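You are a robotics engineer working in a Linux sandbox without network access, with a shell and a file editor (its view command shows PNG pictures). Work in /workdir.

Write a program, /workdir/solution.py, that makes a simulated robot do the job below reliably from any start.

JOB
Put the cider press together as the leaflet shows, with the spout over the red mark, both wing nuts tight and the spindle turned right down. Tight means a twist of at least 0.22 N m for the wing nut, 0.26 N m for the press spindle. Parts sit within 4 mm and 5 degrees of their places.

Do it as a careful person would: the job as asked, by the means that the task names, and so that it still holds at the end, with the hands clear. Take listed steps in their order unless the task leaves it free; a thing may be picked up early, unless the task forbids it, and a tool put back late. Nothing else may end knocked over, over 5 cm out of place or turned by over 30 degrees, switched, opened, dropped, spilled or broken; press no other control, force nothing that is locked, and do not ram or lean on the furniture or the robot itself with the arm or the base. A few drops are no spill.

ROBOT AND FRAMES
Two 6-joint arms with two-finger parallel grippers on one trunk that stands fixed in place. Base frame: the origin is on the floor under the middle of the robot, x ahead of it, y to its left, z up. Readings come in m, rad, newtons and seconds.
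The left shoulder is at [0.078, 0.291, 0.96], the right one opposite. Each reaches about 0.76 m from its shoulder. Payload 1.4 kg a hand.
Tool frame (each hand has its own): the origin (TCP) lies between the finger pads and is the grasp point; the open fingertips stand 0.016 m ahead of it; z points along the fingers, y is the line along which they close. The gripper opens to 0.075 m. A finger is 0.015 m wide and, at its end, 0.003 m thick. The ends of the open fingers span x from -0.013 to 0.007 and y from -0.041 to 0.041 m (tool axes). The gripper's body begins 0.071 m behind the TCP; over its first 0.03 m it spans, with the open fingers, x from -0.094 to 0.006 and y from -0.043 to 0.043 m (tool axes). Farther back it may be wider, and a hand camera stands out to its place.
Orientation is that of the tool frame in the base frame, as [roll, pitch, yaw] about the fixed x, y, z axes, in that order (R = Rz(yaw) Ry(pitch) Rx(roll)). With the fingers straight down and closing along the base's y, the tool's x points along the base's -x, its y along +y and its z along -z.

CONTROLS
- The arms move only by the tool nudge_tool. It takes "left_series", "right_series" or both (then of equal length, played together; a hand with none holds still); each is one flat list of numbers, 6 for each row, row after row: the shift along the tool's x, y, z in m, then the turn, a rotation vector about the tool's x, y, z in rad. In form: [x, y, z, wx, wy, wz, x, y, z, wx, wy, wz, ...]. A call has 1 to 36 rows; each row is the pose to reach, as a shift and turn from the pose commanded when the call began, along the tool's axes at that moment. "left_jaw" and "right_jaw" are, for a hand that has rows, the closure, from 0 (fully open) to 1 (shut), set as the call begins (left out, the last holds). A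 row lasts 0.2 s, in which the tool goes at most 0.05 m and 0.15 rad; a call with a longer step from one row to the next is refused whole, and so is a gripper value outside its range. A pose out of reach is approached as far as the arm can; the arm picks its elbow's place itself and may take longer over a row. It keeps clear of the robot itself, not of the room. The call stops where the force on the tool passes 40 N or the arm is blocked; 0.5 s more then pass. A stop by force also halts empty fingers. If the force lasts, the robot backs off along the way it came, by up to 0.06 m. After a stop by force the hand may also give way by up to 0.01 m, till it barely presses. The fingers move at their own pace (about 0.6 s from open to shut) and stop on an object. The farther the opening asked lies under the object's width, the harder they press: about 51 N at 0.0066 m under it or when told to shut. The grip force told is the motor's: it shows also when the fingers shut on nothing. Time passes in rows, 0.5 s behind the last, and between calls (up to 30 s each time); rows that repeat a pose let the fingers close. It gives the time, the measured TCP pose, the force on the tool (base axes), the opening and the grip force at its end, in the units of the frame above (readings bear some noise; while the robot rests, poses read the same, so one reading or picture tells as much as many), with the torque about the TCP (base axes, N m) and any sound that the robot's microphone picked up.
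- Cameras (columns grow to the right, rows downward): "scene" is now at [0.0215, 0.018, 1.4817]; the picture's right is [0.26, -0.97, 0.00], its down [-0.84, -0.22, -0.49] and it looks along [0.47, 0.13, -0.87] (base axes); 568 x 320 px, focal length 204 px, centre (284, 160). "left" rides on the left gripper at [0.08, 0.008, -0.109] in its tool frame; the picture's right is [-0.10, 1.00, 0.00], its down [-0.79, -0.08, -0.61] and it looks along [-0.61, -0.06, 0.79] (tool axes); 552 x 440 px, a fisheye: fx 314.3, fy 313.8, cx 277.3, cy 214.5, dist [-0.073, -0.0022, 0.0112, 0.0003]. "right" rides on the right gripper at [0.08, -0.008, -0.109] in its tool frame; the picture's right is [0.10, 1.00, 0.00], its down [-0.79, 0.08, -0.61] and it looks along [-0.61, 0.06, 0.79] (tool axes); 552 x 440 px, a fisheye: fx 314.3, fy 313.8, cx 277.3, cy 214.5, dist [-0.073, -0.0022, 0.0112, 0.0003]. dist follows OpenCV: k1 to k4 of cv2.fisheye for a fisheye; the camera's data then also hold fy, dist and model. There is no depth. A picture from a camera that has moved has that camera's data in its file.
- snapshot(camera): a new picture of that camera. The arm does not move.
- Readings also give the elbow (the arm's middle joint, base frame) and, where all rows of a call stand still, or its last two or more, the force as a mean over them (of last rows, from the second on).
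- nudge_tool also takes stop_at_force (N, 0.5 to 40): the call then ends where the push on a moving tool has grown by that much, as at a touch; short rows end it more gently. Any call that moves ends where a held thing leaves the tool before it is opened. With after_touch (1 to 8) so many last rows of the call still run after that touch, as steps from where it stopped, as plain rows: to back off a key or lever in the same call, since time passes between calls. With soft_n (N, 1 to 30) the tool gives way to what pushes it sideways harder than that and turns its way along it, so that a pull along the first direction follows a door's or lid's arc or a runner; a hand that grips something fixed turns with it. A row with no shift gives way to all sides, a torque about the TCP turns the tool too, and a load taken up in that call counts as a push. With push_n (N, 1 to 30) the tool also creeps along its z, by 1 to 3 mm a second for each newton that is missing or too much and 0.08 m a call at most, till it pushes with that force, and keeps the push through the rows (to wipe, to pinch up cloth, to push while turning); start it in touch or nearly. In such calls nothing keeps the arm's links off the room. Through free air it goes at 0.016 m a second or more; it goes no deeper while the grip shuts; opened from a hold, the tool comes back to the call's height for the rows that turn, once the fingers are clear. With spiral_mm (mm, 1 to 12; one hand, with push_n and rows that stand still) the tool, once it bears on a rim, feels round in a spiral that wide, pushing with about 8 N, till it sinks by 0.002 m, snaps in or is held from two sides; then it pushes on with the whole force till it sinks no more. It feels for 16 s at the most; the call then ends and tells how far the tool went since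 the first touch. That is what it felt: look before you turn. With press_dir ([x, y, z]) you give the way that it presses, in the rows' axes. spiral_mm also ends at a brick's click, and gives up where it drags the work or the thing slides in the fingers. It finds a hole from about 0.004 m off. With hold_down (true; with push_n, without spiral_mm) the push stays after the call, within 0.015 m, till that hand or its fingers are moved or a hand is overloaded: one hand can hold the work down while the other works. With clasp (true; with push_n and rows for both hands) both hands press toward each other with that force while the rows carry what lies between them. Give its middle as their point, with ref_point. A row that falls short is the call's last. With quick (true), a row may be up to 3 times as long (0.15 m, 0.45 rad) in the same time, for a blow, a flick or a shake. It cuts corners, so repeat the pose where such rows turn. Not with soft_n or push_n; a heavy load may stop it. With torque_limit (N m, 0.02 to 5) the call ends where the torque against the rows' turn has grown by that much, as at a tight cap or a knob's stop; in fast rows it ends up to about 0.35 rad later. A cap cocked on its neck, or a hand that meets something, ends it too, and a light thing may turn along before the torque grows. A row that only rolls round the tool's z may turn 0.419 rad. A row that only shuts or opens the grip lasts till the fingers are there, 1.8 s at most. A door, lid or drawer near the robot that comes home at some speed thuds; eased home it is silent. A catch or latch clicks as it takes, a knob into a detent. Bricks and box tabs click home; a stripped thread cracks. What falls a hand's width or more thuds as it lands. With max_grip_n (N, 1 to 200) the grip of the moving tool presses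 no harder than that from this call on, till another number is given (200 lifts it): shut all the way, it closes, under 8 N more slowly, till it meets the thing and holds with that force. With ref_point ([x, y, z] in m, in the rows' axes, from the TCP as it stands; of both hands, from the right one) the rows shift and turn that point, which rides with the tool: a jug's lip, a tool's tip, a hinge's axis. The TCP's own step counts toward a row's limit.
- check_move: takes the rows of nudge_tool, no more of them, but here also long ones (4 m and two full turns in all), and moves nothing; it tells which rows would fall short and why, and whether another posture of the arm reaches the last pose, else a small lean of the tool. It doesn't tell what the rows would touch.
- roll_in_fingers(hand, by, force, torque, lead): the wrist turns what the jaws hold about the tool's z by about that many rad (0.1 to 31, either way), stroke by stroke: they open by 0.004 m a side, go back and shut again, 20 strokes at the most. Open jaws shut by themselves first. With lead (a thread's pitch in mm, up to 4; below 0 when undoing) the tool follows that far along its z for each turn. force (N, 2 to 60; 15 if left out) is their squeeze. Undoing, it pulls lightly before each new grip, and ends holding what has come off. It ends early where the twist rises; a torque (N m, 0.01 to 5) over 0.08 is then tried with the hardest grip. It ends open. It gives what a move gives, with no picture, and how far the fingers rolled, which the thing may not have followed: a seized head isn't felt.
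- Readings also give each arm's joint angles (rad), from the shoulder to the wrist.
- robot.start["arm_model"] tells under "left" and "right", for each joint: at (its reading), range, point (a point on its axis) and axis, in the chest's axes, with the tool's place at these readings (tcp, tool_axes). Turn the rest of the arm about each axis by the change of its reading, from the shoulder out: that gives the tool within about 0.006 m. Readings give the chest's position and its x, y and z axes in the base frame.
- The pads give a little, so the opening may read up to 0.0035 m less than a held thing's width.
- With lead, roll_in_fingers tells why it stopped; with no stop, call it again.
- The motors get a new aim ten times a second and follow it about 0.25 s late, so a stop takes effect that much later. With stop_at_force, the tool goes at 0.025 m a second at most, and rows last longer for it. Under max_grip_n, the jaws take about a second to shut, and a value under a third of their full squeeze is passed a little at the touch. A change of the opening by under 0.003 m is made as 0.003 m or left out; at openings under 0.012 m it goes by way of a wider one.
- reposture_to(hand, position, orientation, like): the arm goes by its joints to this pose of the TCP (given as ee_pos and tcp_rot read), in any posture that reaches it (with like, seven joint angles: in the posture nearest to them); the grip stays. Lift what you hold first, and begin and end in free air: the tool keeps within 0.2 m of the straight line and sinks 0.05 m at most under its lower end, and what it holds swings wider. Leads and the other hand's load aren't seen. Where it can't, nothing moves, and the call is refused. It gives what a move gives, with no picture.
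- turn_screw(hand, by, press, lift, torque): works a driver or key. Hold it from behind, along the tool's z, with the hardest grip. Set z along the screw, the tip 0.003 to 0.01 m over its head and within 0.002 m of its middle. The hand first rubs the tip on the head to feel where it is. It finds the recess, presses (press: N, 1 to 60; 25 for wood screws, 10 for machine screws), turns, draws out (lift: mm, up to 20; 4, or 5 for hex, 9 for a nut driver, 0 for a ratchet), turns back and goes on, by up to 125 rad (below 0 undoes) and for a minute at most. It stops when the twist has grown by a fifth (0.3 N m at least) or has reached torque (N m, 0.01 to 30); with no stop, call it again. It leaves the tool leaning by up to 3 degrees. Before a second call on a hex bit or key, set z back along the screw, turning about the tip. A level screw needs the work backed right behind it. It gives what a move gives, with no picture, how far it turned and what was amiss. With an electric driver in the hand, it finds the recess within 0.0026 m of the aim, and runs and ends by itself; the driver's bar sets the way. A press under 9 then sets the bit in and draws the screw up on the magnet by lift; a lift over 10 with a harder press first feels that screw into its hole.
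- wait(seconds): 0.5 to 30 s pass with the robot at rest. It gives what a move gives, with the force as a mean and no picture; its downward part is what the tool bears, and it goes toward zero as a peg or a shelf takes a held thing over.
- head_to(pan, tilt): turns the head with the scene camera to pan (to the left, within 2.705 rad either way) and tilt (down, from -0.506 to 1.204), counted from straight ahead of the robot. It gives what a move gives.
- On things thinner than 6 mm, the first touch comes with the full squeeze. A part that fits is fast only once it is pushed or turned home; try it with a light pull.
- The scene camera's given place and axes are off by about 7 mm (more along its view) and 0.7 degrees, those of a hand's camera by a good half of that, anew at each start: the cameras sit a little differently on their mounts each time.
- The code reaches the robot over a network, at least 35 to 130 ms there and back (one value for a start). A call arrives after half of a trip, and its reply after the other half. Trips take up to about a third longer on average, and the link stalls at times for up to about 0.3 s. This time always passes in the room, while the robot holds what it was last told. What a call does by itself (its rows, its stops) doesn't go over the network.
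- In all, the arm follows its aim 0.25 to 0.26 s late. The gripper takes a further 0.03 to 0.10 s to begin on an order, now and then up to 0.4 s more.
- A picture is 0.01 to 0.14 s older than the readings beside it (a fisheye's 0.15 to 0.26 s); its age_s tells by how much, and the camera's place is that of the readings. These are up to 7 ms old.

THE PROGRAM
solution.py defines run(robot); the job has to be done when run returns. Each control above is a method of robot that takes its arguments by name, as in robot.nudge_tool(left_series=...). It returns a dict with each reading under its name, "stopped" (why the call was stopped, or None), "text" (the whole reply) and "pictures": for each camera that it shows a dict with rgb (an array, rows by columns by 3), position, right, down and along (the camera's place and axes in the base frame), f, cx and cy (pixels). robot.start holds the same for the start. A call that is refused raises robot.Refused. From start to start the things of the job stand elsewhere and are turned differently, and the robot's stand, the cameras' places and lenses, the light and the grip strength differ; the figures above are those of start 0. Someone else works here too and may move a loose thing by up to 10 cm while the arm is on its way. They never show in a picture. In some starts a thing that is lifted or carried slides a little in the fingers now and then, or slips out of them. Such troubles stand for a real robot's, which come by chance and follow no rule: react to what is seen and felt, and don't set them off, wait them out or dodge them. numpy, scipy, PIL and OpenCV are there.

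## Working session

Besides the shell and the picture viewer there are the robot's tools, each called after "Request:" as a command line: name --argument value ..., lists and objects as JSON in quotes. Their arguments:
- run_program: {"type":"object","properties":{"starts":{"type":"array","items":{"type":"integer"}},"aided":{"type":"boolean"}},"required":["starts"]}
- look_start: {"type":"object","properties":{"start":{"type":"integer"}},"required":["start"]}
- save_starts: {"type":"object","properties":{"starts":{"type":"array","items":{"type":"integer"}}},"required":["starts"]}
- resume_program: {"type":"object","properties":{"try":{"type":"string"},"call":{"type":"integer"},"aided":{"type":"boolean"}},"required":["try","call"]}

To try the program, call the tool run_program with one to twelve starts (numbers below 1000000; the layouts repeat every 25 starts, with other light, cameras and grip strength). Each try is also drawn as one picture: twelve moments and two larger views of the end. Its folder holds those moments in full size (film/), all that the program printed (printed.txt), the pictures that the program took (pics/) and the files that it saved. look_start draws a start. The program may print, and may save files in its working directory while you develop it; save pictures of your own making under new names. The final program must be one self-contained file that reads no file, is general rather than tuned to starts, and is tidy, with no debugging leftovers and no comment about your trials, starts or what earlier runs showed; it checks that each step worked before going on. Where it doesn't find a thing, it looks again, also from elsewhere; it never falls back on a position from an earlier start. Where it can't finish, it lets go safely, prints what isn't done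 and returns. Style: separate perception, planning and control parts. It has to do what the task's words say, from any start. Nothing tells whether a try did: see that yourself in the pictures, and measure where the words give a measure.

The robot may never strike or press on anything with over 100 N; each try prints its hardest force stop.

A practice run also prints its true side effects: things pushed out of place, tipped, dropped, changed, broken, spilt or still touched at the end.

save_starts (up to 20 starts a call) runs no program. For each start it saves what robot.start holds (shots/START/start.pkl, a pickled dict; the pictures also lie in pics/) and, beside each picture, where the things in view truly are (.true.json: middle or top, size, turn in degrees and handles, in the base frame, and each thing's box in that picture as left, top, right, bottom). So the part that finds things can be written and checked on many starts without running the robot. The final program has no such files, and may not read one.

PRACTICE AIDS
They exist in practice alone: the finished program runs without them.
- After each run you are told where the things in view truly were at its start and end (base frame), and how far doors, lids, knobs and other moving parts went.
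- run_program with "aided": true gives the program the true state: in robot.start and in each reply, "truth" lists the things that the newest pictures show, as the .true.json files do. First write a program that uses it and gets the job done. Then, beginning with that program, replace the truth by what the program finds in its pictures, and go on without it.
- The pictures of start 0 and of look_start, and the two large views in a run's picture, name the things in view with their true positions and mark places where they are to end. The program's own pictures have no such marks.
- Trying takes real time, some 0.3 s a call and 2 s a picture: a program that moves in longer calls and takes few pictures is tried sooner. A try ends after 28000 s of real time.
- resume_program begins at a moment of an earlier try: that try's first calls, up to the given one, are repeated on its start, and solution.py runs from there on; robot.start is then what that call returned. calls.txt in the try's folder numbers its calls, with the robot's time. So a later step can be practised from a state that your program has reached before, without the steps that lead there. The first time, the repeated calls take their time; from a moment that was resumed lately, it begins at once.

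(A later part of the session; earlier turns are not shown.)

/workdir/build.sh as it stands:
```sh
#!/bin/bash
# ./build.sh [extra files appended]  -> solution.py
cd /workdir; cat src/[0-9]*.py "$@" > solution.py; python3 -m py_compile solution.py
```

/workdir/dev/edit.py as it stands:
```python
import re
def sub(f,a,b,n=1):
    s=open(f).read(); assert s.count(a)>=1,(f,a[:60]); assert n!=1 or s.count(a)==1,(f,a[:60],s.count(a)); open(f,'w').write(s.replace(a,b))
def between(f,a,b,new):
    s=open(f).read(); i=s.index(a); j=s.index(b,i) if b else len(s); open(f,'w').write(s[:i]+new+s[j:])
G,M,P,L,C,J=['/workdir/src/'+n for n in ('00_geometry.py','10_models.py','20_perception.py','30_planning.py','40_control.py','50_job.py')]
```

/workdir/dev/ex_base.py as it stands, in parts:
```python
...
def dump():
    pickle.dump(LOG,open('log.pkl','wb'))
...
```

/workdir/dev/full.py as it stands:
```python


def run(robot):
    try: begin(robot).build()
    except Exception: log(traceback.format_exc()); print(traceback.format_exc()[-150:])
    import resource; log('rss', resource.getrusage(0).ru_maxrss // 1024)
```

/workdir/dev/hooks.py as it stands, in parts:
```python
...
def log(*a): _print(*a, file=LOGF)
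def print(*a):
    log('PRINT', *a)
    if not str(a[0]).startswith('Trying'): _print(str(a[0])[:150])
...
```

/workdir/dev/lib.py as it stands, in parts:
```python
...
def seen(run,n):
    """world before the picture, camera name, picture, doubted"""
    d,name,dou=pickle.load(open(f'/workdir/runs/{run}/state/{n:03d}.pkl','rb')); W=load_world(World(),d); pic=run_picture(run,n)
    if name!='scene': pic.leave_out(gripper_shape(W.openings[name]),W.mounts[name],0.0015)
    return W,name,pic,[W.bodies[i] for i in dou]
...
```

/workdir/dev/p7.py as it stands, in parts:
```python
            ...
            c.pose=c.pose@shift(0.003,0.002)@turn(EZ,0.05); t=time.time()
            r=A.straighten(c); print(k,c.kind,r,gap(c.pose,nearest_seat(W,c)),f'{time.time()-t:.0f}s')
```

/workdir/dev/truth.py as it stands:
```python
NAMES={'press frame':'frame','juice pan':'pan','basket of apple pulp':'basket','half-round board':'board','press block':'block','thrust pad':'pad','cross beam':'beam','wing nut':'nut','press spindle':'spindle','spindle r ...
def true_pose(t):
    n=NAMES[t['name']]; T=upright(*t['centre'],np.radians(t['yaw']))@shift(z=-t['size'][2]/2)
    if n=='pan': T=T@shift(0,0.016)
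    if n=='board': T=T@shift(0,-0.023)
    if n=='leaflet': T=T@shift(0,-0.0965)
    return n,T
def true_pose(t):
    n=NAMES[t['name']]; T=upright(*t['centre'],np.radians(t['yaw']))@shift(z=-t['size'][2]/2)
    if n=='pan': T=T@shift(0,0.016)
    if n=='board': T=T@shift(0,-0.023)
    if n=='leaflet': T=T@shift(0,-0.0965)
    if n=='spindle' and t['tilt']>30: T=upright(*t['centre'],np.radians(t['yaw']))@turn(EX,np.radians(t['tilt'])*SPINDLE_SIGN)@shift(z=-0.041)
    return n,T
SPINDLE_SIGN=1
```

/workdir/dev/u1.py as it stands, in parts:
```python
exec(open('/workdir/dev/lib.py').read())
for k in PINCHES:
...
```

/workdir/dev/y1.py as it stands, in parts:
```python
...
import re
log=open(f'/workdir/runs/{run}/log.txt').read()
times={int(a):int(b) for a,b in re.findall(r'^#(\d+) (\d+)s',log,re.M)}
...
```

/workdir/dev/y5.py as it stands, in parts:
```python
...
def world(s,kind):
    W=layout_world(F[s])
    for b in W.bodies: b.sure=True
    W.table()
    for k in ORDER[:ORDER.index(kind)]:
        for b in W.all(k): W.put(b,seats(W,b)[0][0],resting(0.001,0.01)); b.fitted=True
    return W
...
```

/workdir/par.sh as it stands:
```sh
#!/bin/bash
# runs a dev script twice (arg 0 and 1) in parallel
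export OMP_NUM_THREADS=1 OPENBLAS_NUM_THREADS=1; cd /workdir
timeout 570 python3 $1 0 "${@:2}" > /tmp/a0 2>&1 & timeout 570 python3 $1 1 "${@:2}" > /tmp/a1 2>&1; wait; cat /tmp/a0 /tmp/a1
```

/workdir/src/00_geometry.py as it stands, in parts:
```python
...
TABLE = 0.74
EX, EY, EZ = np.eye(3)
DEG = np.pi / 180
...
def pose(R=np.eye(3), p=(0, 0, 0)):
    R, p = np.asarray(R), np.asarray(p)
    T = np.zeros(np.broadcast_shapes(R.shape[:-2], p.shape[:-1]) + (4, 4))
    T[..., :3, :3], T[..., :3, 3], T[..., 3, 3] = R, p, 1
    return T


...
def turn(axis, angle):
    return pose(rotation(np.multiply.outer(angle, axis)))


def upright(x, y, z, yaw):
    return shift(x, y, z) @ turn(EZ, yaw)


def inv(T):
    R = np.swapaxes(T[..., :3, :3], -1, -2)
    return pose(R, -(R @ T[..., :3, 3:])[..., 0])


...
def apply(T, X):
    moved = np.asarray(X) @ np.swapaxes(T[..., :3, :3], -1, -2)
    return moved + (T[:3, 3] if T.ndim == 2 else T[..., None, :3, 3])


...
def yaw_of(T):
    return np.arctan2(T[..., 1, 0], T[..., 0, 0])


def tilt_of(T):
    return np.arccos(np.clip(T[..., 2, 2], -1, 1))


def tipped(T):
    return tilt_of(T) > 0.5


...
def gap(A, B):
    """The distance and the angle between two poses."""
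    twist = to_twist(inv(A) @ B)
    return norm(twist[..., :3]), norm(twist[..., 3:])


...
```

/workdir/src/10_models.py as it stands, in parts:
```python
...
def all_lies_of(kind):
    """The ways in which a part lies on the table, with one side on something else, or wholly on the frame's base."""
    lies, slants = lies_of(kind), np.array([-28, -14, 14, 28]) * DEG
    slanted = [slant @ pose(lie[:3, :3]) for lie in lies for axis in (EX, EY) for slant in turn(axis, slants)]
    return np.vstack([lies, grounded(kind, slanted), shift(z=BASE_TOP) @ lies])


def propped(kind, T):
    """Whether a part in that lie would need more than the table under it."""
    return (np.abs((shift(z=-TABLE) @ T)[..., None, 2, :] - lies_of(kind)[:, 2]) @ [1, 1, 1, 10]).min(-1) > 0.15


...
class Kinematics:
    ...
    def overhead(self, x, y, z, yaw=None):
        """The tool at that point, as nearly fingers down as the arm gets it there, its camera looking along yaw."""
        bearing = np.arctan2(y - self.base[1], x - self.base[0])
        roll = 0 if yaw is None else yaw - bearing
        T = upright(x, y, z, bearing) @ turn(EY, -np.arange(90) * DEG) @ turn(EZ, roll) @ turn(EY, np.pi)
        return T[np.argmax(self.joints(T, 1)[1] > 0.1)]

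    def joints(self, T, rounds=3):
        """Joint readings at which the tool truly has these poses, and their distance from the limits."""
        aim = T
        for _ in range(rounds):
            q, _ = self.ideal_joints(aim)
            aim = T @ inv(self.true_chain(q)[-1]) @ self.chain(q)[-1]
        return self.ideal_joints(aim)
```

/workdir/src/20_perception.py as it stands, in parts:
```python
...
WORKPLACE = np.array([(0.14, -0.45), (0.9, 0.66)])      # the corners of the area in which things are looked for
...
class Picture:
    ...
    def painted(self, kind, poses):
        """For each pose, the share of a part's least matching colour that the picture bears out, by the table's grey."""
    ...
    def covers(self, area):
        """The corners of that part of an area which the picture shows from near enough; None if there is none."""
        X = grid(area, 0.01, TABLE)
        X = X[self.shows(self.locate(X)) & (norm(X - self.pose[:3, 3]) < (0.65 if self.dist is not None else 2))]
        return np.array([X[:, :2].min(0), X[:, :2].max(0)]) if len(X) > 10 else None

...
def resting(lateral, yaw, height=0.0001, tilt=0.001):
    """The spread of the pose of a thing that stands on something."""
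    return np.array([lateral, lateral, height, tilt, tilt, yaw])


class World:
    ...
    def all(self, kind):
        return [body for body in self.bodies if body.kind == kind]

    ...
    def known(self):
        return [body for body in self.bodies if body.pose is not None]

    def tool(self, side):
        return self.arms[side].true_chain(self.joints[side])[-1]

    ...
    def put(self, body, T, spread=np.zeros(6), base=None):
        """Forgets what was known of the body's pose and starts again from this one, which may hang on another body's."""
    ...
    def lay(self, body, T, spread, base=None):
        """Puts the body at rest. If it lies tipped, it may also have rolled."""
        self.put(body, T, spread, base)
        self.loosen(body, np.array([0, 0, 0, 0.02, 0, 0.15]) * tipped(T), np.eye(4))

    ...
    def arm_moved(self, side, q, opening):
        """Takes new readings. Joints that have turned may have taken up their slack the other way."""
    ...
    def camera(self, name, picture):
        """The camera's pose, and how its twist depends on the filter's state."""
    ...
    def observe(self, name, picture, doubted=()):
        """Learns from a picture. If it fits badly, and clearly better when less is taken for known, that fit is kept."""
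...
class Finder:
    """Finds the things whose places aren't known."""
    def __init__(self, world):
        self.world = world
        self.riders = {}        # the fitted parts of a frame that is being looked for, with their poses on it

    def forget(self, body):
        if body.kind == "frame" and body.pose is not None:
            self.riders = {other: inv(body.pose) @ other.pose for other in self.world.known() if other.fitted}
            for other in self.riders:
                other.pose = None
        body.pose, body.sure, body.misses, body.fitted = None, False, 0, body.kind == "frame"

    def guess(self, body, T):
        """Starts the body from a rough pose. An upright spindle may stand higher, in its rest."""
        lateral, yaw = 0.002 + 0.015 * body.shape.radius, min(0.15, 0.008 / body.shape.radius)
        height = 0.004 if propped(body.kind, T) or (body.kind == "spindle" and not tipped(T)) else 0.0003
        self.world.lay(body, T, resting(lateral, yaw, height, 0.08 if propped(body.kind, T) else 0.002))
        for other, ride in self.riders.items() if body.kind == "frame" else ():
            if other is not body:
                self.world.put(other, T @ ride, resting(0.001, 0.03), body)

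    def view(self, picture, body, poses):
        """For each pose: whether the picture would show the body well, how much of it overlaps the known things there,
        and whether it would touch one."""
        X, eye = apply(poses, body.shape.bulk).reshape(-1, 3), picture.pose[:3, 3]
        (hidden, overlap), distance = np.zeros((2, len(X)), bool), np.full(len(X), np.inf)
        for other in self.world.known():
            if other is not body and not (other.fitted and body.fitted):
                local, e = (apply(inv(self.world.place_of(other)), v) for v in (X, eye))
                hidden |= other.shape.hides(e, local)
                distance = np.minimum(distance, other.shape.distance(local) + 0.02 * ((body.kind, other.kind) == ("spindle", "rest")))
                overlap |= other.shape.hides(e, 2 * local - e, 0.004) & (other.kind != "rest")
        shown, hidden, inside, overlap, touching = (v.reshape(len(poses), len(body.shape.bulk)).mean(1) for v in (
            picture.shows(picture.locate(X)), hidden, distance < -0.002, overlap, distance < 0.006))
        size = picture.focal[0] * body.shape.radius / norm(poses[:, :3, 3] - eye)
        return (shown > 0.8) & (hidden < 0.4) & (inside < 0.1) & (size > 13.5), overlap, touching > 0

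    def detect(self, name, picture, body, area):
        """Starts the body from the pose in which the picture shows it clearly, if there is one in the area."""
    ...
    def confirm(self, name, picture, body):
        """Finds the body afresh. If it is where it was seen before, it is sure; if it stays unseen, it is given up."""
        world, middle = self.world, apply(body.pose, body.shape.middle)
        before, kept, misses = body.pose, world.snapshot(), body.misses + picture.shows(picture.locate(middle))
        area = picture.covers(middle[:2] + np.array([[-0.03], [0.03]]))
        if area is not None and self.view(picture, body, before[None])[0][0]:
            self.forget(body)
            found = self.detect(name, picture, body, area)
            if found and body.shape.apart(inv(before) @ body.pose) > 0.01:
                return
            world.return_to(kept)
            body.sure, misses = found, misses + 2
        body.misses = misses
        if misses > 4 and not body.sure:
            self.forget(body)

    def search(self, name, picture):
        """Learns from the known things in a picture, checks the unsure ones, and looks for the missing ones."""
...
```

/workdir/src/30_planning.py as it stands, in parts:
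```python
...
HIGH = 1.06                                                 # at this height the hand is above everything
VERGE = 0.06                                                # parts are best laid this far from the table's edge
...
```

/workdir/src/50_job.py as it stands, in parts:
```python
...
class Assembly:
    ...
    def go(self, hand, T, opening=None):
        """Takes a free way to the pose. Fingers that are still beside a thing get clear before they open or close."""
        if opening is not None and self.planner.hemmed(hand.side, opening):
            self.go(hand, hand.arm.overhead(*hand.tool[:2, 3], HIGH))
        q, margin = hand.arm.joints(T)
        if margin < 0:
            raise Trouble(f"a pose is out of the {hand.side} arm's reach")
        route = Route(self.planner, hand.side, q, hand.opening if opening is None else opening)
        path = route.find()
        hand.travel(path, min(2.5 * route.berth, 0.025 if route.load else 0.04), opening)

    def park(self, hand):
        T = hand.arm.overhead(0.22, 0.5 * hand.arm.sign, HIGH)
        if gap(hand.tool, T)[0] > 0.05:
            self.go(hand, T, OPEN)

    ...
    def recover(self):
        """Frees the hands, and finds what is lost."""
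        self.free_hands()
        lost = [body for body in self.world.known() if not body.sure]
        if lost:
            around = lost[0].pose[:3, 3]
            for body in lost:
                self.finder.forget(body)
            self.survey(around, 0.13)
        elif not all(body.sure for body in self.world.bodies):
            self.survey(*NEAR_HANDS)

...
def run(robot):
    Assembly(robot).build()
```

```bash
cd /workdir && cat > dev/u6.py <<'E'
"""replays the search pictures of a run: u6.py par run:first:last ..."""
exec(open('/workdir/dev/lib.py').read())
import re
def codes(W): return ''.join('.' if b.pose is None else b.kind[0].upper() if b.sure else b.kind[0] for b in W.bodies[:-1])
for a in sys.argv[2:][int(sys.argv[1])::2]:
    run,first,last,*opt=a.split(':'); run=run.replace('_','_start'); L=open(f'runs/{run}/log.txt').read()
    ns=[n for n in map(int,re.findall(r'> search #(\d+)',L)) if int(first)<=n<=int(last)]
    W=seen(run,ns[0])[0]; F=Finder(W); out=[]; t=time.time()
    lost=[b for b in W.bodies if not b.sure]
    for k,n in enumerate(ns):
        V,name,pic,_=seen(run,n)
        for s in W.arms: W.arm_moved(s,V.joints[s],V.openings[s])
        if opt and k==0:
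            for b in lost: b.lies=all_lies_of(b.kind)
        F.search(name,pic); out.append(codes(W))
        if all(b.sure for b in W.bodies) and 'all' not in opt: break
    print(run,*out,f'{time.time()-t:.0f}s','pan',W['pan'].pose is not None and round(yaw_of(W['pan'].pose)/DEG),'was',V['pan'].pose is not None and round(yaw_of(V['pan'].pose)/DEG),flush=True)
    if opt:
        for b in lost+[W['frame']]:
            if b.pose is not None: print('  ',b.kind,apply(b.pose,b.shape.middle),'tilt',round(tilt_of(b.pose)/DEG),'yaw',round(yaw_of(b.pose)/DEG),b.support)
        pickle.dump(W,open(f'cache/replay_{run}_{first}.pkl','wb'))
E
./par.sh dev/u6.py $(for s in 151 155 160 161 165 166 167 170 172 173; do echo 030_$s:0:30; done) 030_172:78:130:l 030_155:605:660:l:all
```

```text
030_start151 fLpbbrbb..... fLpBbRbB.s... fLpBBRBBbSpnn fLpBBRBBBSPNN FLpBBRBBBSPNN FLPBBRBBBSPNN 19s pan 27 was 27
030_start160 fLpbb.b...... FLPbBrBbb..n. FLPbBRBBBs.Nn FLPbBRBBBSpNN FLPbBRBBBSpNN FLP.BRBBBSpNN FLPbBRBBBSpNN FLPbBRBBBSPNN 23s pan 118 was 118
030_start165 fLpbbrbb..... FLpBbRbB.s... FLpBBRBBbs.nn FLpBBRBBBspNN FLPBBRBBBSpNN FLPBBRBBBSPNN 20s pan 78 was -102
030_start167 fLpbbrbb.s... FLpbBRBb.s.n. FLpbBRBB.S.Nn FLpbBRBBbS.NN FLpbBRBBbS.NN FLpbBRBBbS.NN FLPBBRBBbS.NN FLPBBRBBbSpNN FLPBBRBBBSpNN 24s pan -139 was -139
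030_start172 fLpbbr..b.... fLpBBRb.Bs.nn fLpBBRB.Bs.NN FLpBBRB.Bs.NN FLpBBRB.Bs.NN FLpBBRB.Bs.NN FLPBBRB.BS.NN FLPBBRB.BSpNN FLPBBRB.BSpNN 24s pan -82 was -82
030_start172 FLPbBRBBBSPNN FLPbBRBBBSPNN FLPBBRBBBSPNN 17s pan -91 was -91
   basket [0.589 0.228 0.8  ] tilt 18 yaw 8 0.5824199360626146
   frame [0.459 0.16  0.843] tilt 0 yaw -91 0.6538295085705835
030_start155 fLpbb........ FLpBbr..bsp.. FLpBBRbbBSPn. FLpBBRBBBSPNn FLpBBRBBBSPNn FLPBBRBBBSPNn FLPBBRBBBSPNn FLPBBRBBBSPNN 22s pan -134 was -134
030_start161 fLpbbrb...... FLpBbRB.bs... FLPBbRB.Bsp.. FLPBBRBbBsPn. FLPBBRBbBSPn. FLPBBRBBBSPN. FLPBBRBBBSPN. FLPBBRBBBSPN. FLPBBRBBBSPN. FLPBBRBBBSPNn 26s pan -19 was -19
030_start166 fLpbb.bb..... FLpBbrBB.sp.. FLpBbRBBbSPnn FLpBBRBBBSPNN FLpBBRBBBSPNN FLPBBRBBBSPNN 18s pan -134 was -134
030_start170 fLpb......... fLpB.r..bspn. FLpBbRb.BSPN. FLpBbRBbBSPNn FLpBbRBBBSPNn FLpBbRBBBSPNN FLpBBRBBBSPNN FLPBBRBBBSPNN 20s pan -30 was -31
030_start173 fLpbb.bb..... FLpBBrbB.s.n. FLpBBRbB.SpN. FLpBBRbB.SPNn FLpBBRBB.SPNn FLpBBRBB.SPNn FL.BBRBB.SPNn FL.BBRBB.SPNn FL.BBRBBbSPNn 27s pan False was -127
030_start155 fLPBBRBBB.PNN fLPBBRBBBsPNN fLPBBRBBBSPNN fLPBBRBBBSPNN fLPBBRBBBSPNN fLPBBRBBBSPNN fLPBBRBBBSPNN fLPBBRBBBSPNN fLPBBRBBBSPNN fLPBBRBBBSPNN fLPBBRBBBSPNN fLPBBRBBBSPNN fLPBBRBBBSPNN fLPBBRBBBSPNN fLPBBRBBBSPNN fLPBBRBBBSPNN fLPBBRBBBSPNN .L...R...S... .L...R...S... 29s pan False was 1
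   spindle [0.632 0.058 0.751] tilt 85 yaw 62 0.08770421515063456
```

```bash
cd /workdir && cat > dev/ed1.py <<'E'
exec(open('/workdir/dev/edit.py').read())
sub(P,"body.sure, misses = found, misses + 2","body.sure, misses = found, 0 if found else misses + 2")
sub(J,'''            self.go(hand, hand.arm.overhead(*hand.tool[:2, 3], HIGH))
''','''            self.rise(hand)
''')
sub(J,'''    def park(self, hand):''','''    def rise(self, hand):
        self.go(hand, hand.arm.overhead(*hand.tool[:2, 3], HIGH))

    def park(self, hand):''')
sub(J,'''            around = lost[0].pose[:3, 3]
''','''            self.rise(self.hands[self.busy])
            around = lost[0].pose[:3, 3]
''')
E
python dev/ed1.py; grep "> search" runs/030_start173/log.txt | head -12 | cut -c1-50;  grep "> search" runs/030_start172/log.txt | head -12 | cut -c1-50; cat > dev/u7.py <<'E'
exec(open('/workdir/dev/lib.py').read())
import re
run,first=[('030_start161',873),('030_start155',605)][int(sys.argv[1])]
ns=[n for n in map(int,re.findall(r'> search #(\d+)',open(f'runs/{run}/log.txt').read())) if n>first]; out=[]
for n in ns[:60]:
    W,name,pic,_=seen(run,n); F=Finder(W); f=W['frame']; T=f.pose
    if '155' in run: T=upright(0.415,0.122,TABLE,9*DEG)
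    pic.pose=W.camera(name,pic)[0]
    if not F.view(pic,f,T[None])[0][0]: continue
    F.forget(f); W.observe(name,pic); ok=F.detect(name,pic,f,pic.covers(WORKPLACE))
    out.append(f"{n}:{pic.painted('frame',T[None])[0]:.1f}:"+(f'{gap(T,f.pose)[0]*1e3:.0f}mm{gap(T,f.pose)[1]/DEG:.0f}' if ok else '-'))
print(run,*out)
E
./par.sh dev/u7.py
```

```text
> search #11 scene fLpbb.bb..... [  2   1 150] (6s
> search #13 right FLpBBrbB.s.n. [ 27   3 111] (5s
> search #15 right FLpBBRbB.SpNn [ 57 -34 105] (3s
> search #17 right FLpBBRbB.SPNN [ 39 -21 112] (2s
> search #20 left FLpBBRBB.SPNN [ 33  32 113] 
> search #22 left FLpBBRBB.SPNN [ 36  40 109] 
> search #24 left FLPBBRBB.SPNN [ 27  40 113] (2s)
> search #27 right FLPBBRBB.SPNN [ 20 -19 104] 
> search #29 right FLPBBRBBbSPNN [ 30 -10 103] 
> search #31 right FLPBBRBBBSPNN [ 47 -24  95] 
> search #46 left FLpBBRBBBSPNN [ 49  35 106] (2s)
> search #48 left FLpBBRBBBSPNN [ 35  33 106] 
> search #11 scene fLpbbr..b.... [  2   1 149] (6s
> search #13 right fLpBBRb.Bs.nn [ 27   2 111] (5s
> search #15 right fLpBBRB.Bs.NN [ 44 -14 114] (2s
> search #17 right FLpBBRB.Bs.NN [ 30  15 116] (2s
> search #20 left FLpBBRB.Bs.NN [ 32  31 114] (2s)
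> search #22 left FLpBBRB.Bs.NN [ 47  37 111] 
> search #24 left FLPBBRB.BS.NN [ 39  49 112] (2s)
> search #27 right FLPBBRB.BSpNN [ 38 -31 106] (2s
> search #29 right FLPBBRB.BSpNN [ 27 -27 104] 
> search #31 right FLPBBRBbBSPNN [ 31 -40 103] 
> search #33 right FLPBBRBBBSPNN [ 55 -23 105] 
> search #80 left FLP.BRBBBSPNN [ 45  20 104] (2s)
030_start161 888:0.7:- 890:0.7:2mm0 892:0.0:- 896:0.6:0mm0 902:0.9:- 904:0.7:0mm180 917:0.0:- 920:0.7:1mm0 922:0.7:1mm0 931:0.7:- 944:0.0:- 949:0.0:- 953:0.3:- 955:0.8:- 958:0.7:2mm180 960:0.3:1mm0 965:0.7:- 967:0.7:1mm180 969:0.3:- 976:0.7:1mm0 980:0.7:2mm0
030_start155 652:0.0:27mm180 656:0.0:31mm2 660:0.0:34mm1 663:0.6:- 667:0.0:- 669:0.0:- 673:1.0:32mm1 675:0.7:- 682:0.0:30mm2 684:0.0:- 702:0.3:- 711:0.0:- 713:0.3:- 720:0.0:32mm179 723:0.0:- 725:0.3:- 727:0.7:- 729:0.7:33mm1 735:0.3:- 738:0.0:- 745:0.9:30mm1
```

```bash
cd /workdir && cat > dev/ed1.py <<'E'
exec(open('/workdir/dev/edit.py').read())
between(P,'''        self.riders = {}        #''','''    def guess(self''','''        self.press = {}         # while the frame is being looked for: the last poses of it and of the parts in it

    def forget(self, body):
        if body.kind == "frame" and body.pose is not None:
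            self.press = {other: other.pose for other in self.world.known() if other.fitted}
            for other in self.press:
                other.pose = None
        body.pose, body.sure, body.misses, body.fitted = None, False, 0, body.kind == "frame"

''')
between(P,'    def guess(self','    def view(self','''    def guess(self, body, T):
        """Starts the body from a rough pose. A frame brings its parts along, and then keeps facing the same way."""
        riders = [other for other in self.press if other is not body] if body.kind == "frame" else []
        if riders and gap(self.press[body], T)[1] > np.pi / 2:
            T = T @ turn(EZ, np.pi)
        lateral, yaw = 0.002 + 0.015 * body.shape.radius, min(0.15, 0.008 / body.shape.radius)
        aloft, in_rest = propped(body.kind, T), body.kind == "spindle" and not tipped(T)
        self.world.lay(body, T, resting(lateral, yaw, 0.004 if aloft or in_rest else 0.0003, 0.08 if aloft else 0.002))
        for other in riders:
            self.world.put(other, T @ inv(self.press[body]) @ self.press[other], resting(0.002, 0.05), body)

''')
E
python dev/ed1.py; ./par.sh dev/u7.py; grep -hE "shift_home|straighten .* False|> handle" runs/030_*/log.txt | cut -c1-120 | head -30
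```

```text
030_start161 888:0.7:- 890:0.7:2mm0 892:0.0:- 896:0.6:0mm0 902:0.9:- 904:0.7:0mm0 917:0.0:- 920:0.7:1mm0 922:0.7:1mm0 931:0.7:- 944:0.0:- 949:0.0:- 953:0.3:- 955:0.8:- 958:0.7:4mm1 960:0.3:1mm0 965:0.7:- 967:0.7:1mm0 969:0.3:- 976:0.7:1mm0 980:0.7:2mm0
030_start155 652:0.0:28mm1 656:0.0:31mm2 660:0.0:34mm1 663:0.6:- 667:0.0:- 669:0.0:- 673:1.0:32mm1 675:0.7:- 682:0.0:30mm2 684:0.0:- 702:0.3:- 711:0.0:- 713:0.3:- 720:0.0:32mm1 723:0.0:- 725:0.3:- 727:0.7:- 729:0.7:33mm1 735:0.3:- 738:0.0:- 745:0.9:30mm1
> handle block r w44 lean 49 (3s)
> shift_home block [ -0.8   0.7 134.8] yaw -1 tilt 0.0 TRUE [ -2   0 134] yaw -179 tilt 0 
> handle block l w44 lean 43 (2s)
> shift_home block [ -0.8   0.4 134.6] yaw 178 tilt 0.2 TRUE [  0   0 134] yaw 178 tilt 0 
> handle block l w44 lean 12 (2s)
> shift_home block [ -0.6  -1.3 134.4] yaw 179 tilt 0.1 TRUE [ -1  -2 134] yaw -1 tilt 0 
```

```bash
cd /workdir && ./par.sh dev/p3.py 0 1 2 3 4 5 6 7 8 9 10 11
```

```text
0 pan l8|bas l22|boa l22|boa r15|blo r15|pad r15|bea l0|nut r15|nut r30|spi l22 22s sim 272s
2 early Hlspw14c6.2_5/28 |pan l22|early Hlspw14c1.8^17/1 |bas l38|boa r45|boa r30r38|blo l15|pad l23|bea l38|nut l22|nut r30|spi Hlspw14c1.1^14/-60 l32 37s sim 350s
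4 pan l8|bas l38|boa l8|boa l8|blo l38|pad l38|bea l0|nut l15|nut l38|spi l30 14s sim 245s
6 pan l15|bas l30|boa l8|boa l22|blo r8l23|pad r38|bea l0|nut r30|nut l8|spi Hlspw26c0.8_5/15 l22 23s sim 297s
8 pan l22|bas l8|boa l0|boa r15l30|blo l0|pad l30|bea l8|nut r22|nut l45|spi l33 20s sim 295s
10 pan l8(17s)|bas l30|boa l8|boa l8|blo l22|pad r0l15|bea l22|nut r38|nut r8l15|spi Hrspw14c1.0^13/-52 r14l39 41s sim 366s
rss 225
1 pan l22(9s)|bas l22|boa l0|boa l8|blo l0|pad l30|bea l8|nut r38|nut r8l15|spi Hrspw9c2.5^9/-1 l42 35s sim 310s
3 pan l15(9s)|bas l22|boa l8|boa r0l22|blo Hrblw44c0.9_13/14 l30|pad l22|bea l0|nut l15|nut l30|spi Hlspw9c2.9^7/27 l39 30s sim 315s
5 pan l38|bas l30|boa r38|boa r30|blo l0|pad l15|bea l30|nut r22|nut l45|spi Hlspw9c2.8^14/37 Hlspw14c0.9^17/68 l17(8s) 25s sim 310s
7 pan l7(13s)|bas l8|boa l8|boa r15l22|blo l8|pad l0|bea l15|nut r38|nut r0l8|spi Hrspw9c2.5^19/-2 r39l23 36s sim 352s
9 pan l8(17s)|bas l30|boa l8|boa l23|blo Hrblw44c0.7^13/-1 l23|pad l0|bea l8|nut r30|nut l8|spi Hrspw14c1.0^12/-36 r6l39 40s sim 351s
11 early Hlspw9c2.9^1/-1 |pan l22|early Hlspw9c2.9^3/8 |bas l23|early Hlspw9c3.1^19/9 |boa r45|boa l8|blo l15|pad l45|bea l38|nut r30|nut r45l22|spi Hlspw14c1.5^9/64 l31 34s sim 359s
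rss 259
```

```bash
cd /workdir && ./par.sh dev/p3.py 12 13 14 15 16 17 18 19 20 21 22 23 24
```

```text
12 pan l8(9s)|bas l22|boa l0|boa l0|blo r0l22|pad l22|bea l22|nut r30|nut r8l15|spi r23l32 28s sim 338s
14 pan l15(8s)|bas l8|boa r15r22|boa r0r30|blo r22|pad l0|bea l0|nut l15|nut l30|spi l22 22s sim 297s
16 pan l15(8s)|bas l38|boa l8|boa l8|blo l15|pad l22|bea r30l30|nut r38|nut r0l22|spi r40l23 26s sim 346s
18 pan l22|bas l23|boa l22|boa r22|blo Hrblw44c1.2_6/-24 r23|pad r22|bea r38|nut r22|nut l45|spi Hlspw9c2.7_16/42 l39 26s sim 276s
20 pan l22|bas l22|boa l22|boa l30|blo l0|pad l8|bea l22|nut r8l15|nut l15|spi Hlspw9c2.4^13/-32 l26 32s sim 288s
22 pan l8|bas l30|boa r38|boa r30l38|blo l8|pad r15l15|bea l23|nut l30|nut l22|spi Hlspw9c2.9^8/-38 Hlspw14c1.4^7/-56 l20(9s) 31s sim 354s
24 pan l15|bas l22|boa l8|boa r38|blo r30l0|pad l8|bea l0|nut l8|nut l15|spi Hlspw14c1.0_2/59 l24 24s sim 293s
rss 243
13 pan l15|bas l30|boa r0|boa r23|blo Hrblw44c1.6^5/13 l8|pad r15|bea l8|nut r15|nut r30|spi r16 27s sim 268s
15 pan l8(10s)|bas l23|boa l8|boa l23|blo r8l15|pad l38|bea l22|nut r38|nut l45|spi Hlspw9c2.8_4/18 Hlspw9c2.8^13/41 Hlspw14c1.0_8/-67 l14l17(11s) 36s sim 363s
17 pan l8!no free way for the left al8(72s)|bas Hlbaw7c0.6_11/9 l23|boa l8|boa l8|blo r30r45|pad r38|bea l22|nut r30|nut r22l15|spi r14l39 91s sim 359s
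19 pan l8l23|bas l30|boa l8|boa r8l7|blo l15|pad l15|bea Hlbew32c2.0^13/36 l30|nut l30|nut l38|spi Hrspw9c3.0^16/16 l22 22s sim 329s
21 pan l22|bas l30|boa r30|boa r22|blo r30|pad l15|bea r45|nut r22|nut r45|spi Hlspw9c2.8^11/38 l39 23s sim 284s
23 pan l8(17s)|bas Hlbaw7c0.6_8/38 l30|boa l23|boa l8|blo Hrblw44c1.2^18/64 l38|pad l30|bea l30|nut r30|nut r8l15|spi Hrspw14c1.3_13/33 l47 47s sim 354s
rss 396
```

```bash
cd /workdir && cp -r src old/src_031 && ./build.sh dev/hooks.py dev/full.py && python -c "import ast;ast.parse(open('solution.py').read())" && wc -l solution.py
free -m | head -2
```

```text
2475 solution.py
               total        used        free      shared  buff/cache   available
Mem:            3984         372        3376          13         489        3612
```

Request:
run_program --starts '[175,179,181,183,189,180,186,197,190,198]' --aided true

```text
start 175: the program ran to its end; ended at 1526 s after 784 calls; force stops 0; side effects: none; picture: runs/031_start175/film.png
truly, at the start (base frame, m): press frame middle [0.294, 0.11, 0.844], turned 180.0 degrees; juice pan middle [0.302, 0.341, 0.752], turned -8.0 degrees; basket of apple pulp middle [0.606, 0.355, 0.785], turned 15.0 degrees; half-round board middle [0.253, -0.183, 0.756], turned 44.0 degrees; half-round board middle [0.461, -0.299, 0.756], turned 180.0 degrees; press block middle [0.474, -0.029, 0.751], turned -5.0 degrees; thrust pad middle [0.49, -0.231, 0.751], turned -33.0 degrees; cross beam middle [0.308, -0.029, 0.749], turned -9.0 degrees; wing nut middle [0.341, -0.313, 0.75], turned -33.0 degrees; wing nut middle [0.382, -0.246, 0.75], turned 178.0 degrees; press spindle middle [0.541, 0.179, 0.787], turned -96.0 degrees; spindle rest middle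 [0.541, 0.179, 0.757], turned -96.0 degrees; leaflet middle [0.702, -0.044, 0.873], turned -89.0 degrees
truly, at the end (base frame, m): press frame middle [0.294, 0.109, 0.844], turned 179.0 degrees; juice pan middle [0.294, 0.123, 0.778], turned 180.0 degrees; basket of apple pulp middle [0.293, 0.109, 0.815], turned -30.0 degrees; half-round board middle [0.294, 0.084, 0.858], turned 179.0 degrees; half-round board middle [0.292, 0.133, 0.858], turned -1.0 degrees; press block middle [0.292, 0.108, 0.885], turned 1.0 degrees; cross beam middle [0.295, 0.109, 0.931], turned 179.0 degrees; wing nut middle [0.192, 0.11, 0.95], turned 0.0 degrees; wing nut middle [0.396, 0.108, 0.95], turned 179.0 degrees; press spindle middle [0.295, 0.109, 0.954], turned 134.0 degrees
The press is put together, and both nuts and the spindle are tight.

start 179: the program ran to its end; ended at 1398 s after 730 calls; force stops 0; side effects: none; picture: runs/031_start179/film.png
truly, at the start (base frame, m): press frame middle [0.407, 0.243, 0.844], turned -93.0 degrees; juice pan middle [0.382, 0.564, 0.752], turned 142.0 degrees; basket of apple pulp middle [0.688, 0.294, 0.785], turned -148.0 degrees; half-round board middle [0.276, -0.068, 0.756], turned -132.0 degrees; half-round board middle [0.388, -0.028, 0.756], turned -91.0 degrees; press block middle [0.562, -0.062, 0.751], turned 94.0 degrees; thrust pad middle [0.407, -0.24, 0.751], turned -95.0 degrees; cross beam middle [0.402, 0.056, 0.749], turned 178.0 degrees; wing nut middle [0.449, -0.041, 0.75], turned 64.0 degrees; wing nut middle [0.473, -0.146, 0.75], turned -112.0 degrees; press spindle middle [0.594, 0.15, 0.781], turned 125.0 degrees; spindle rest middle [0.558, 0.185, 0.757], turned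 -96.0 degrees
truly, at the end (base frame, m): press frame middle [0.407, 0.243, 0.844], turned -93.0 degrees; juice pan middle [0.392, 0.243, 0.778], turned -93.0 degrees; basket of apple pulp middle [0.408, 0.244, 0.815], turned -164.0 degrees; half-round board middle [0.384, 0.244, 0.858], turned 87.0 degrees; half-round board middle [0.432, 0.243, 0.858], turned -94.0 degrees; press block middle [0.407, 0.245, 0.885], turned 90.0 degrees; thrust pad middle [0.408, 0.245, 0.901], turned -96.0 degrees; cross beam middle [0.407, 0.242, 0.931], turned -93.0 degrees; wing nut middle [0.412, 0.345, 0.95], turned 86.0 degrees; wing nut middle [0.402, 0.141, 0.95], turned -95.0 degrees; press spindle middle [0.407, 0.242, 0.954], turned 7.0 degrees
The press is put together, and both nuts and the spindle are tight.

start 181: the program ran to its end; ended at 1575 s after 819 calls; force stops 0; side effects: none; picture: runs/031_start181/film.png
truly, at the start (base frame, m): press frame middle [0.391, 0.208, 0.844], turned 84.0 degrees; juice pan middle [0.384, 0.537, 0.752], turned -162.0 degrees; basket of apple pulp middle [0.654, 0.39, 0.785], turned -25.0 degrees; half-round board middle [0.29, -0.163, 0.756], turned -64.0 degrees; half-round board middle [0.503, -0.045, 0.756], turned 10.0 degrees; press block middle [0.395, -0.226, 0.751], turned -45.0 degrees; thrust pad middle [0.487, -0.196, 0.751], turned -28.0 degrees; cross beam middle [0.394, 0.032, 0.749], turned 1.0 degrees; wing nut middle [0.578, -0.269, 0.75], turned 32.0 degrees; wing nut middle [0.386, -0.066, 0.75], turned -171.0 degrees; press spindle middle [0.606, 0.22, 0.781], turned -96.0 degrees; spindle rest middle [0.6, 0.147, 0.757], turned -69.0 degrees
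truly, at the end (base frame, m): press frame middle [0.391, 0.208, 0.844], turned 84.0 degrees; juice pan middle [0.408, 0.207, 0.778], turned 84.0 degrees; basket of apple pulp middle [0.391, 0.209, 0.815], turned -61.0 degrees; half-round board middle [0.367, 0.21, 0.858], turned 84.0 degrees; half-round board middle [0.415, 0.206, 0.858], turned -97.0 degrees; press block middle [0.39, 0.208, 0.885], turned 86.0 degrees; thrust pad middle [0.391, 0.209, 0.901], turned -33.0 degrees; cross beam middle [0.391, 0.207, 0.931], turned 84.0 degrees; wing nut middle [0.381, 0.107, 0.95], turned 157.0 degrees; wing nut middle [0.402, 0.31, 0.95], turned -111.0 degrees; press spindle middle [0.391, 0.207, 0.954], turned -40.0 degrees
The press is put together, and both nuts and the spindle are tight.

start 183: the program ran to its end; ended at 1536 s after 797 calls; force stops 0; side effects: none; picture: runs/031_start183/film.png
truly, at the start (base frame, m): press frame middle [0.374, 0.202, 0.844], turned -99.0 degrees; juice pan middle [0.322, 0.472, 0.752], turned 105.0 degrees; basket of apple pulp middle [0.548, 0.482, 0.785], turned 59.0 degrees; half-round board middle [0.262, -0.13, 0.756], turned -50.0 degrees; half-round board middle [0.559, -0.231, 0.756], turned -105.0 degrees; press block middle [0.391, -0.094, 0.751], turned 112.0 degrees; thrust pad middle [0.479, -0.129, 0.751], turned 23.0 degrees; cross beam middle [0.433, 0.023, 0.749], turned -2.0 degrees; wing nut middle [0.357, -0.27, 0.75], turned -152.0 degrees; wing nut middle [0.488, -0.2, 0.75], turned -121.0 degrees; press spindle middle [0.608, 0.009, 0.751], turned -113.0 degrees; spindle rest middle [0.558, 0.115, 0.757], turned -90.0 degrees
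truly, at the end (base frame, m): press frame middle [0.374, 0.202, 0.844], turned -99.0 degrees; juice pan middle [0.358, 0.202, 0.778], turned -99.0 degrees; basket of apple pulp middle [0.374, 0.202, 0.815], turned -4.0 degrees; half-round board middle [0.398, 0.199, 0.858], turned -99.0 degrees; half-round board middle [0.349, 0.204, 0.858], turned 81.0 degrees; press block middle [0.375, 0.202, 0.885], turned -98.0 degrees; thrust pad middle [0.376, 0.202, 0.901], turned 26.0 degrees; cross beam middle [0.374, 0.203, 0.931], turned -99.0 degrees; wing nut middle [0.359, 0.101, 0.95], turned -26.0 degrees; wing nut middle [0.39, 0.303, 0.95], turned -84.0 degrees; press spindle middle [0.374, 0.203, 0.954], turned -32.0 degrees
The press is put together, and both nuts and the spindle are tight.

start 189: the program ran to its end; ended at 1381 s after 673 calls; force stops 0; side effects: none; picture: runs/031_start189/film.png
truly, at the start (base frame, m): press frame middle [0.327, 0.153, 0.844], turned 4.0 degrees; juice pan middle [0.416, 0.515, 0.752], turned -47.0 degrees; basket of apple pulp middle [0.542, 0.27, 0.785], turned -1.0 degrees; half-round board middle [0.193, -0.206, 0.756], turned 16.0 degrees; half-round board middle [0.46, -0.258, 0.756], turned 157.0 degrees; press block middle [0.504, -0.042, 0.751], turned 88.0 degrees; thrust pad middle [0.307, 0.02, 0.751], turned 170.0 degrees; cross beam middle [0.292, -0.084, 0.749], turned 2.0 degrees; wing nut middle [0.308, -0.139, 0.75], turned 25.0 degrees; wing nut middle [0.422, -0.144, 0.75], turned 22.0 degrees; press spindle middle [0.535, 0.037, 0.781], turned -2.0 degrees; spindle rest middle [0.525, 0.092, 0.757], turned -76.0 degrees
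truly, at the end (base frame, m): press frame middle [0.327, 0.153, 0.844], turned 4.0 degrees; juice pan middle [0.328, 0.138, 0.778], turned 4.0 degrees; basket of apple pulp middle [0.327, 0.154, 0.815], turned 7.0 degrees; half-round board middle [0.324, 0.178, 0.858], turned 4.0 degrees; half-round board middle [0.329, 0.13, 0.858], turned -177.0 degrees; press block middle [0.327, 0.153, 0.885], turned -174.0 degrees; cross beam middle [0.326, 0.153, 0.931], turned 4.0 degrees; wing nut middle [0.429, 0.161, 0.95], turned 53.0 degrees; wing nut middle [0.225, 0.145, 0.95], turned -48.0 degrees; press spindle middle [0.326, 0.153, 0.954], turned 178.0 degrees
The press is put together, and both nuts and the spindle are tight.

start 180: the program ran to its end; ended at 1611 s after 812 calls; force stops 0; side effects: none; picture: runs/031_start180/film.png
truly, at the start (base frame, m): press frame middle [0.4, 0.097, 0.844], turned -4.0 degrees; juice pan middle [0.39, 0.39, 0.752], turned -133.0 degrees; basket of apple pulp middle [0.645, 0.229, 0.785], turned -106.0 degrees; half-round board middle [0.603, -0.206, 0.756], turned 119.0 degrees; half-round board middle [0.505, -0.186, 0.756], turned -105.0 degrees; press block middle [0.316, -0.142, 0.751], turned -51.0 degrees; thrust pad middle [0.345, -0.052, 0.751], turned 50.0 degrees; cross beam middle [0.515, -0.077, 0.749], turned -2.0 degrees; wing nut middle [0.418, -0.215, 0.75], turned -144.0 degrees; wing nut middle [0.357, -0.288, 0.75], turned -158.0 degrees; press spindle middle [0.631, 0.084, 0.751], turned 63.0 degrees; spindle rest middle [0.599, 0.015, 0.757], turned -98.0 degrees
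truly, at the end (base frame, m): press frame middle [0.4, 0.097, 0.844], turned -4.0 degrees; juice pan middle [0.399, 0.082, 0.778], turned -5.0 degrees; basket of apple pulp middle [0.399, 0.098, 0.815], turned -58.0 degrees; half-round board middle [0.4, 0.122, 0.858], turned -5.0 degrees; half-round board middle [0.398, 0.074, 0.858], turned 175.0 degrees; press block middle [0.399, 0.098, 0.885], turned -2.0 degrees; thrust pad middle [0.4, 0.099, 0.901], turned 48.0 degrees; cross beam middle [0.4, 0.097, 0.931], turned -4.0 degrees; wing nut middle [0.298, 0.104, 0.95], turned -35.0 degrees; wing nut middle [0.501, 0.09, 0.95], turned -124.0 degrees; press spindle middle [0.4, 0.097, 0.954], turned -160.0 degrees
The press is put together, and both nuts and the spindle are tight.

start 186: the program ran to its end; ended at 1869 s after 932 calls; force stops 0; side effects: cider rest was pushed out of place; picture: runs/031_start186/film.png
truly, at the start (base frame, m): press frame middle [0.49, 0.092, 0.844], turned -93.0 degrees; juice pan middle [0.373, 0.41, 0.752], turned -19.0 degrees; basket of apple pulp middle [0.57, 0.326, 0.785], turned 12.0 degrees; half-round board middle [0.518, -0.335, 0.756], turned -172.0 degrees; half-round board middle [0.334, -0.079, 0.756], turned -67.0 degrees; press block middle [0.335, 0.033, 0.751], turned 99.0 degrees; thrust pad middle [0.346, -0.282, 0.751], turned 94.0 degrees; cross beam middle [0.526, -0.106, 0.749], turned 169.0 degrees; wing nut middle [0.507, -0.256, 0.75], turned 44.0 degrees; wing nut middle [0.67, -0.324, 0.75], turned -42.0 degrees; press spindle middle [0.685, 0.095, 0.751], turned 96.0 degrees; spindle rest middle [0.676, 0.038, 0.757], turned -94.0 degrees
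truly, at the end (base frame, m): press frame middle [0.49, 0.092, 0.844], turned -93.0 degrees; juice pan middle [0.475, 0.091, 0.778], turned -93.0 degrees; basket of apple pulp middle [0.491, 0.092, 0.815], turned -36.0 degrees; half-round board middle [0.466, 0.091, 0.858], turned 89.0 degrees; half-round board middle [0.515, 0.091, 0.858], turned -94.0 degrees; press block middle [0.49, 0.093, 0.885], turned 89.0 degrees; thrust pad middle [0.49, 0.093, 0.901], turned 103.0 degrees; cross beam middle [0.489, 0.091, 0.931], turned 87.0 degrees; wing nut middle [0.496, 0.194, 0.95], turned 86.0 degrees; wing nut middle [0.485, -0.01, 0.95], turned -20.0 degrees; press spindle middle [0.489, 0.091, 0.954], turned -55.0 degrees
The press is put together, and both nuts and the spindle are tight.

start 197: the program ran to its end; ended at 1909 s after 1008 calls; force stops 0; side effects: none; picture: runs/031_start197/film.png
truly, at the start (base frame, m): press frame middle [0.46, 0.16, 0.844], turned -91.0 degrees; juice pan middle [0.438, 0.423, 0.752], turned -82.0 degrees; basket of apple pulp middle [0.645, 0.261, 0.785], turned 30.0 degrees; half-round board middle [0.583, -0.309, 0.756], turned -56.0 degrees; half-round board middle [0.635, -0.163, 0.756], turned 1.0 degrees; press block middle [0.299, 0.034, 0.751], turned -67.0 degrees; thrust pad middle [0.336, -0.348, 0.751], turned -118.0 degrees; cross beam middle [0.471, -0.062, 0.749], turned 12.0 degrees; wing nut middle [0.374, -0.213, 0.75], turned -161.0 degrees; wing nut middle [0.379, -0.16, 0.75], turned -123.0 degrees; press spindle middle [0.641, 0.122, 0.751], turned 99.0 degrees
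truly, at the end (base frame, m): press frame middle [0.46, 0.16, 0.844], turned -91.0 degrees; juice pan middle [0.442, 0.162, 0.778], turned -91.0 degrees; basket of apple pulp middle [0.459, 0.161, 0.815], turned 22.0 degrees; half-round board middle [0.435, 0.16, 0.858], turned 88.0 degrees; half-round board middle [0.482, 0.161, 0.858], turned -93.0 degrees; press block middle [0.455, 0.16, 0.885], turned 88.0 degrees; thrust pad middle [0.456, 0.159, 0.901], turned 18.0 degrees; cross beam middle [0.459, 0.161, 0.931], turned -92.0 degrees; wing nut middle [0.457, 0.058, 0.95], turned -35.0 degrees; wing nut middle [0.462, 0.262, 0.95], turned -76.0 degrees; press spindle middle [0.459, 0.161, 0.954], turned -61.0 degrees
Not done: out of its seat by now: block.

start 190: the program ran to its end; ended at 1641 s after 828 calls; force stops 0; side effects: none; picture: runs/031_start190/film.png
truly, at the start (base frame, m): press frame middle [0.465, 0.188, 0.844], turned -92.0 degrees; juice pan middle [0.36, 0.472, 0.752], turned 77.0 degrees; basket of apple pulp middle [0.557, 0.433, 0.785], turned -7.0 degrees; half-round board middle [0.324, -0.085, 0.756], turned 128.0 degrees; half-round board middle [0.449, -0.076, 0.756], turned -142.0 degrees; press block middle [0.554, -0.205, 0.751], turned -93.0 degrees; thrust pad middle [0.557, -0.095, 0.751], turned -169.0 degrees; cross beam middle [0.485, 0.017, 0.749], turned 0.0 degrees; wing nut middle [0.401, -0.228, 0.75], turned -25.0 degrees; wing nut middle [0.47, -0.211, 0.75], turned -114.0 degrees; press spindle middle [0.651, 0.274, 0.751], turned 56.0 degrees; spindle rest middle [0.608, 0.115, 0.757], turned -90.0 degrees
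truly, at the end (base frame, m): press frame middle [0.465, 0.188, 0.844], turned -92.0 degrees; juice pan middle [0.45, 0.187, 0.778], turned -93.0 degrees; basket of apple pulp middle [0.465, 0.188, 0.815], turned -64.0 degrees; half-round board middle [0.441, 0.188, 0.858], turned 88.0 degrees; half-round board middle [0.49, 0.188, 0.858], turned -93.0 degrees; press block middle [0.465, 0.187, 0.885], turned 90.0 degrees; thrust pad middle [0.466, 0.188, 0.901], turned -161.0 degrees; cross beam middle [0.465, 0.188, 0.931], turned -92.0 degrees; wing nut middle [0.461, 0.086, 0.95], turned -33.0 degrees; wing nut middle [0.469, 0.29, 0.95], turned -63.0 degrees; press spindle middle [0.465, 0.188, 0.954], turned -24.0 degrees
The press is put together, and both nuts and the spindle are tight.

start 198: the program ran to its end; ended at 1680 s after 875 calls; force stops 0; side effects: none; picture: runs/031_start198/film.png
truly, at the start (base frame, m): press frame middle [0.463, 0.13, 0.844], turned -93.0 degrees; juice pan middle [0.407, 0.439, 0.752], turned -127.0 degrees; basket of apple pulp middle [0.712, 0.209, 0.785], turned 134.0 degrees; half-round board middle [0.382, -0.114, 0.756], turned -3.0 degrees; half-round board middle [0.316, 0.242, 0.756], turned -114.0 degrees; press block middle [0.641, -0.26, 0.751], turned 169.0 degrees; thrust pad middle [0.405, -0.19, 0.751], turned 41.0 degrees; cross beam middle [0.409, -0.05, 0.749], turned 0.0 degrees; wing nut middle [0.571, -0.206, 0.75], turned -82.0 degrees; wing nut middle [0.542, -0.317, 0.75], turned 131.0 degrees; press spindle middle [0.624, -0.07, 0.751], turned -124.0 degrees; spindle rest middle [0.608, 0.065, 0.757], turned -90.0 degrees
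truly, at the end (base frame, m): press frame middle [0.463, 0.131, 0.844], turned -93.0 degrees; juice pan middle [0.447, 0.131, 0.778], turned -93.0 degrees; basket of apple pulp middle [0.462, 0.132, 0.815], turned 93.0 degrees; half-round board middle [0.438, 0.133, 0.858], turned 86.0 degrees; half-round board middle [0.487, 0.132, 0.858], turned -93.0 degrees; press block middle [0.462, 0.131, 0.885], turned 92.0 degrees; thrust pad middle [0.462, 0.132, 0.901], turned 43.0 degrees; cross beam middle [0.463, 0.131, 0.931], turned -93.0 degrees; wing nut middle [0.458, 0.029, 0.95], turned -34.0 degrees; wing nut middle [0.468, 0.232, 0.95], turned -78.0 degrees; press spindle middle [0.463, 0.131, 0.954], turned -38.0 degrees
The press is put together, and both nuts and the spindle are tight.
```

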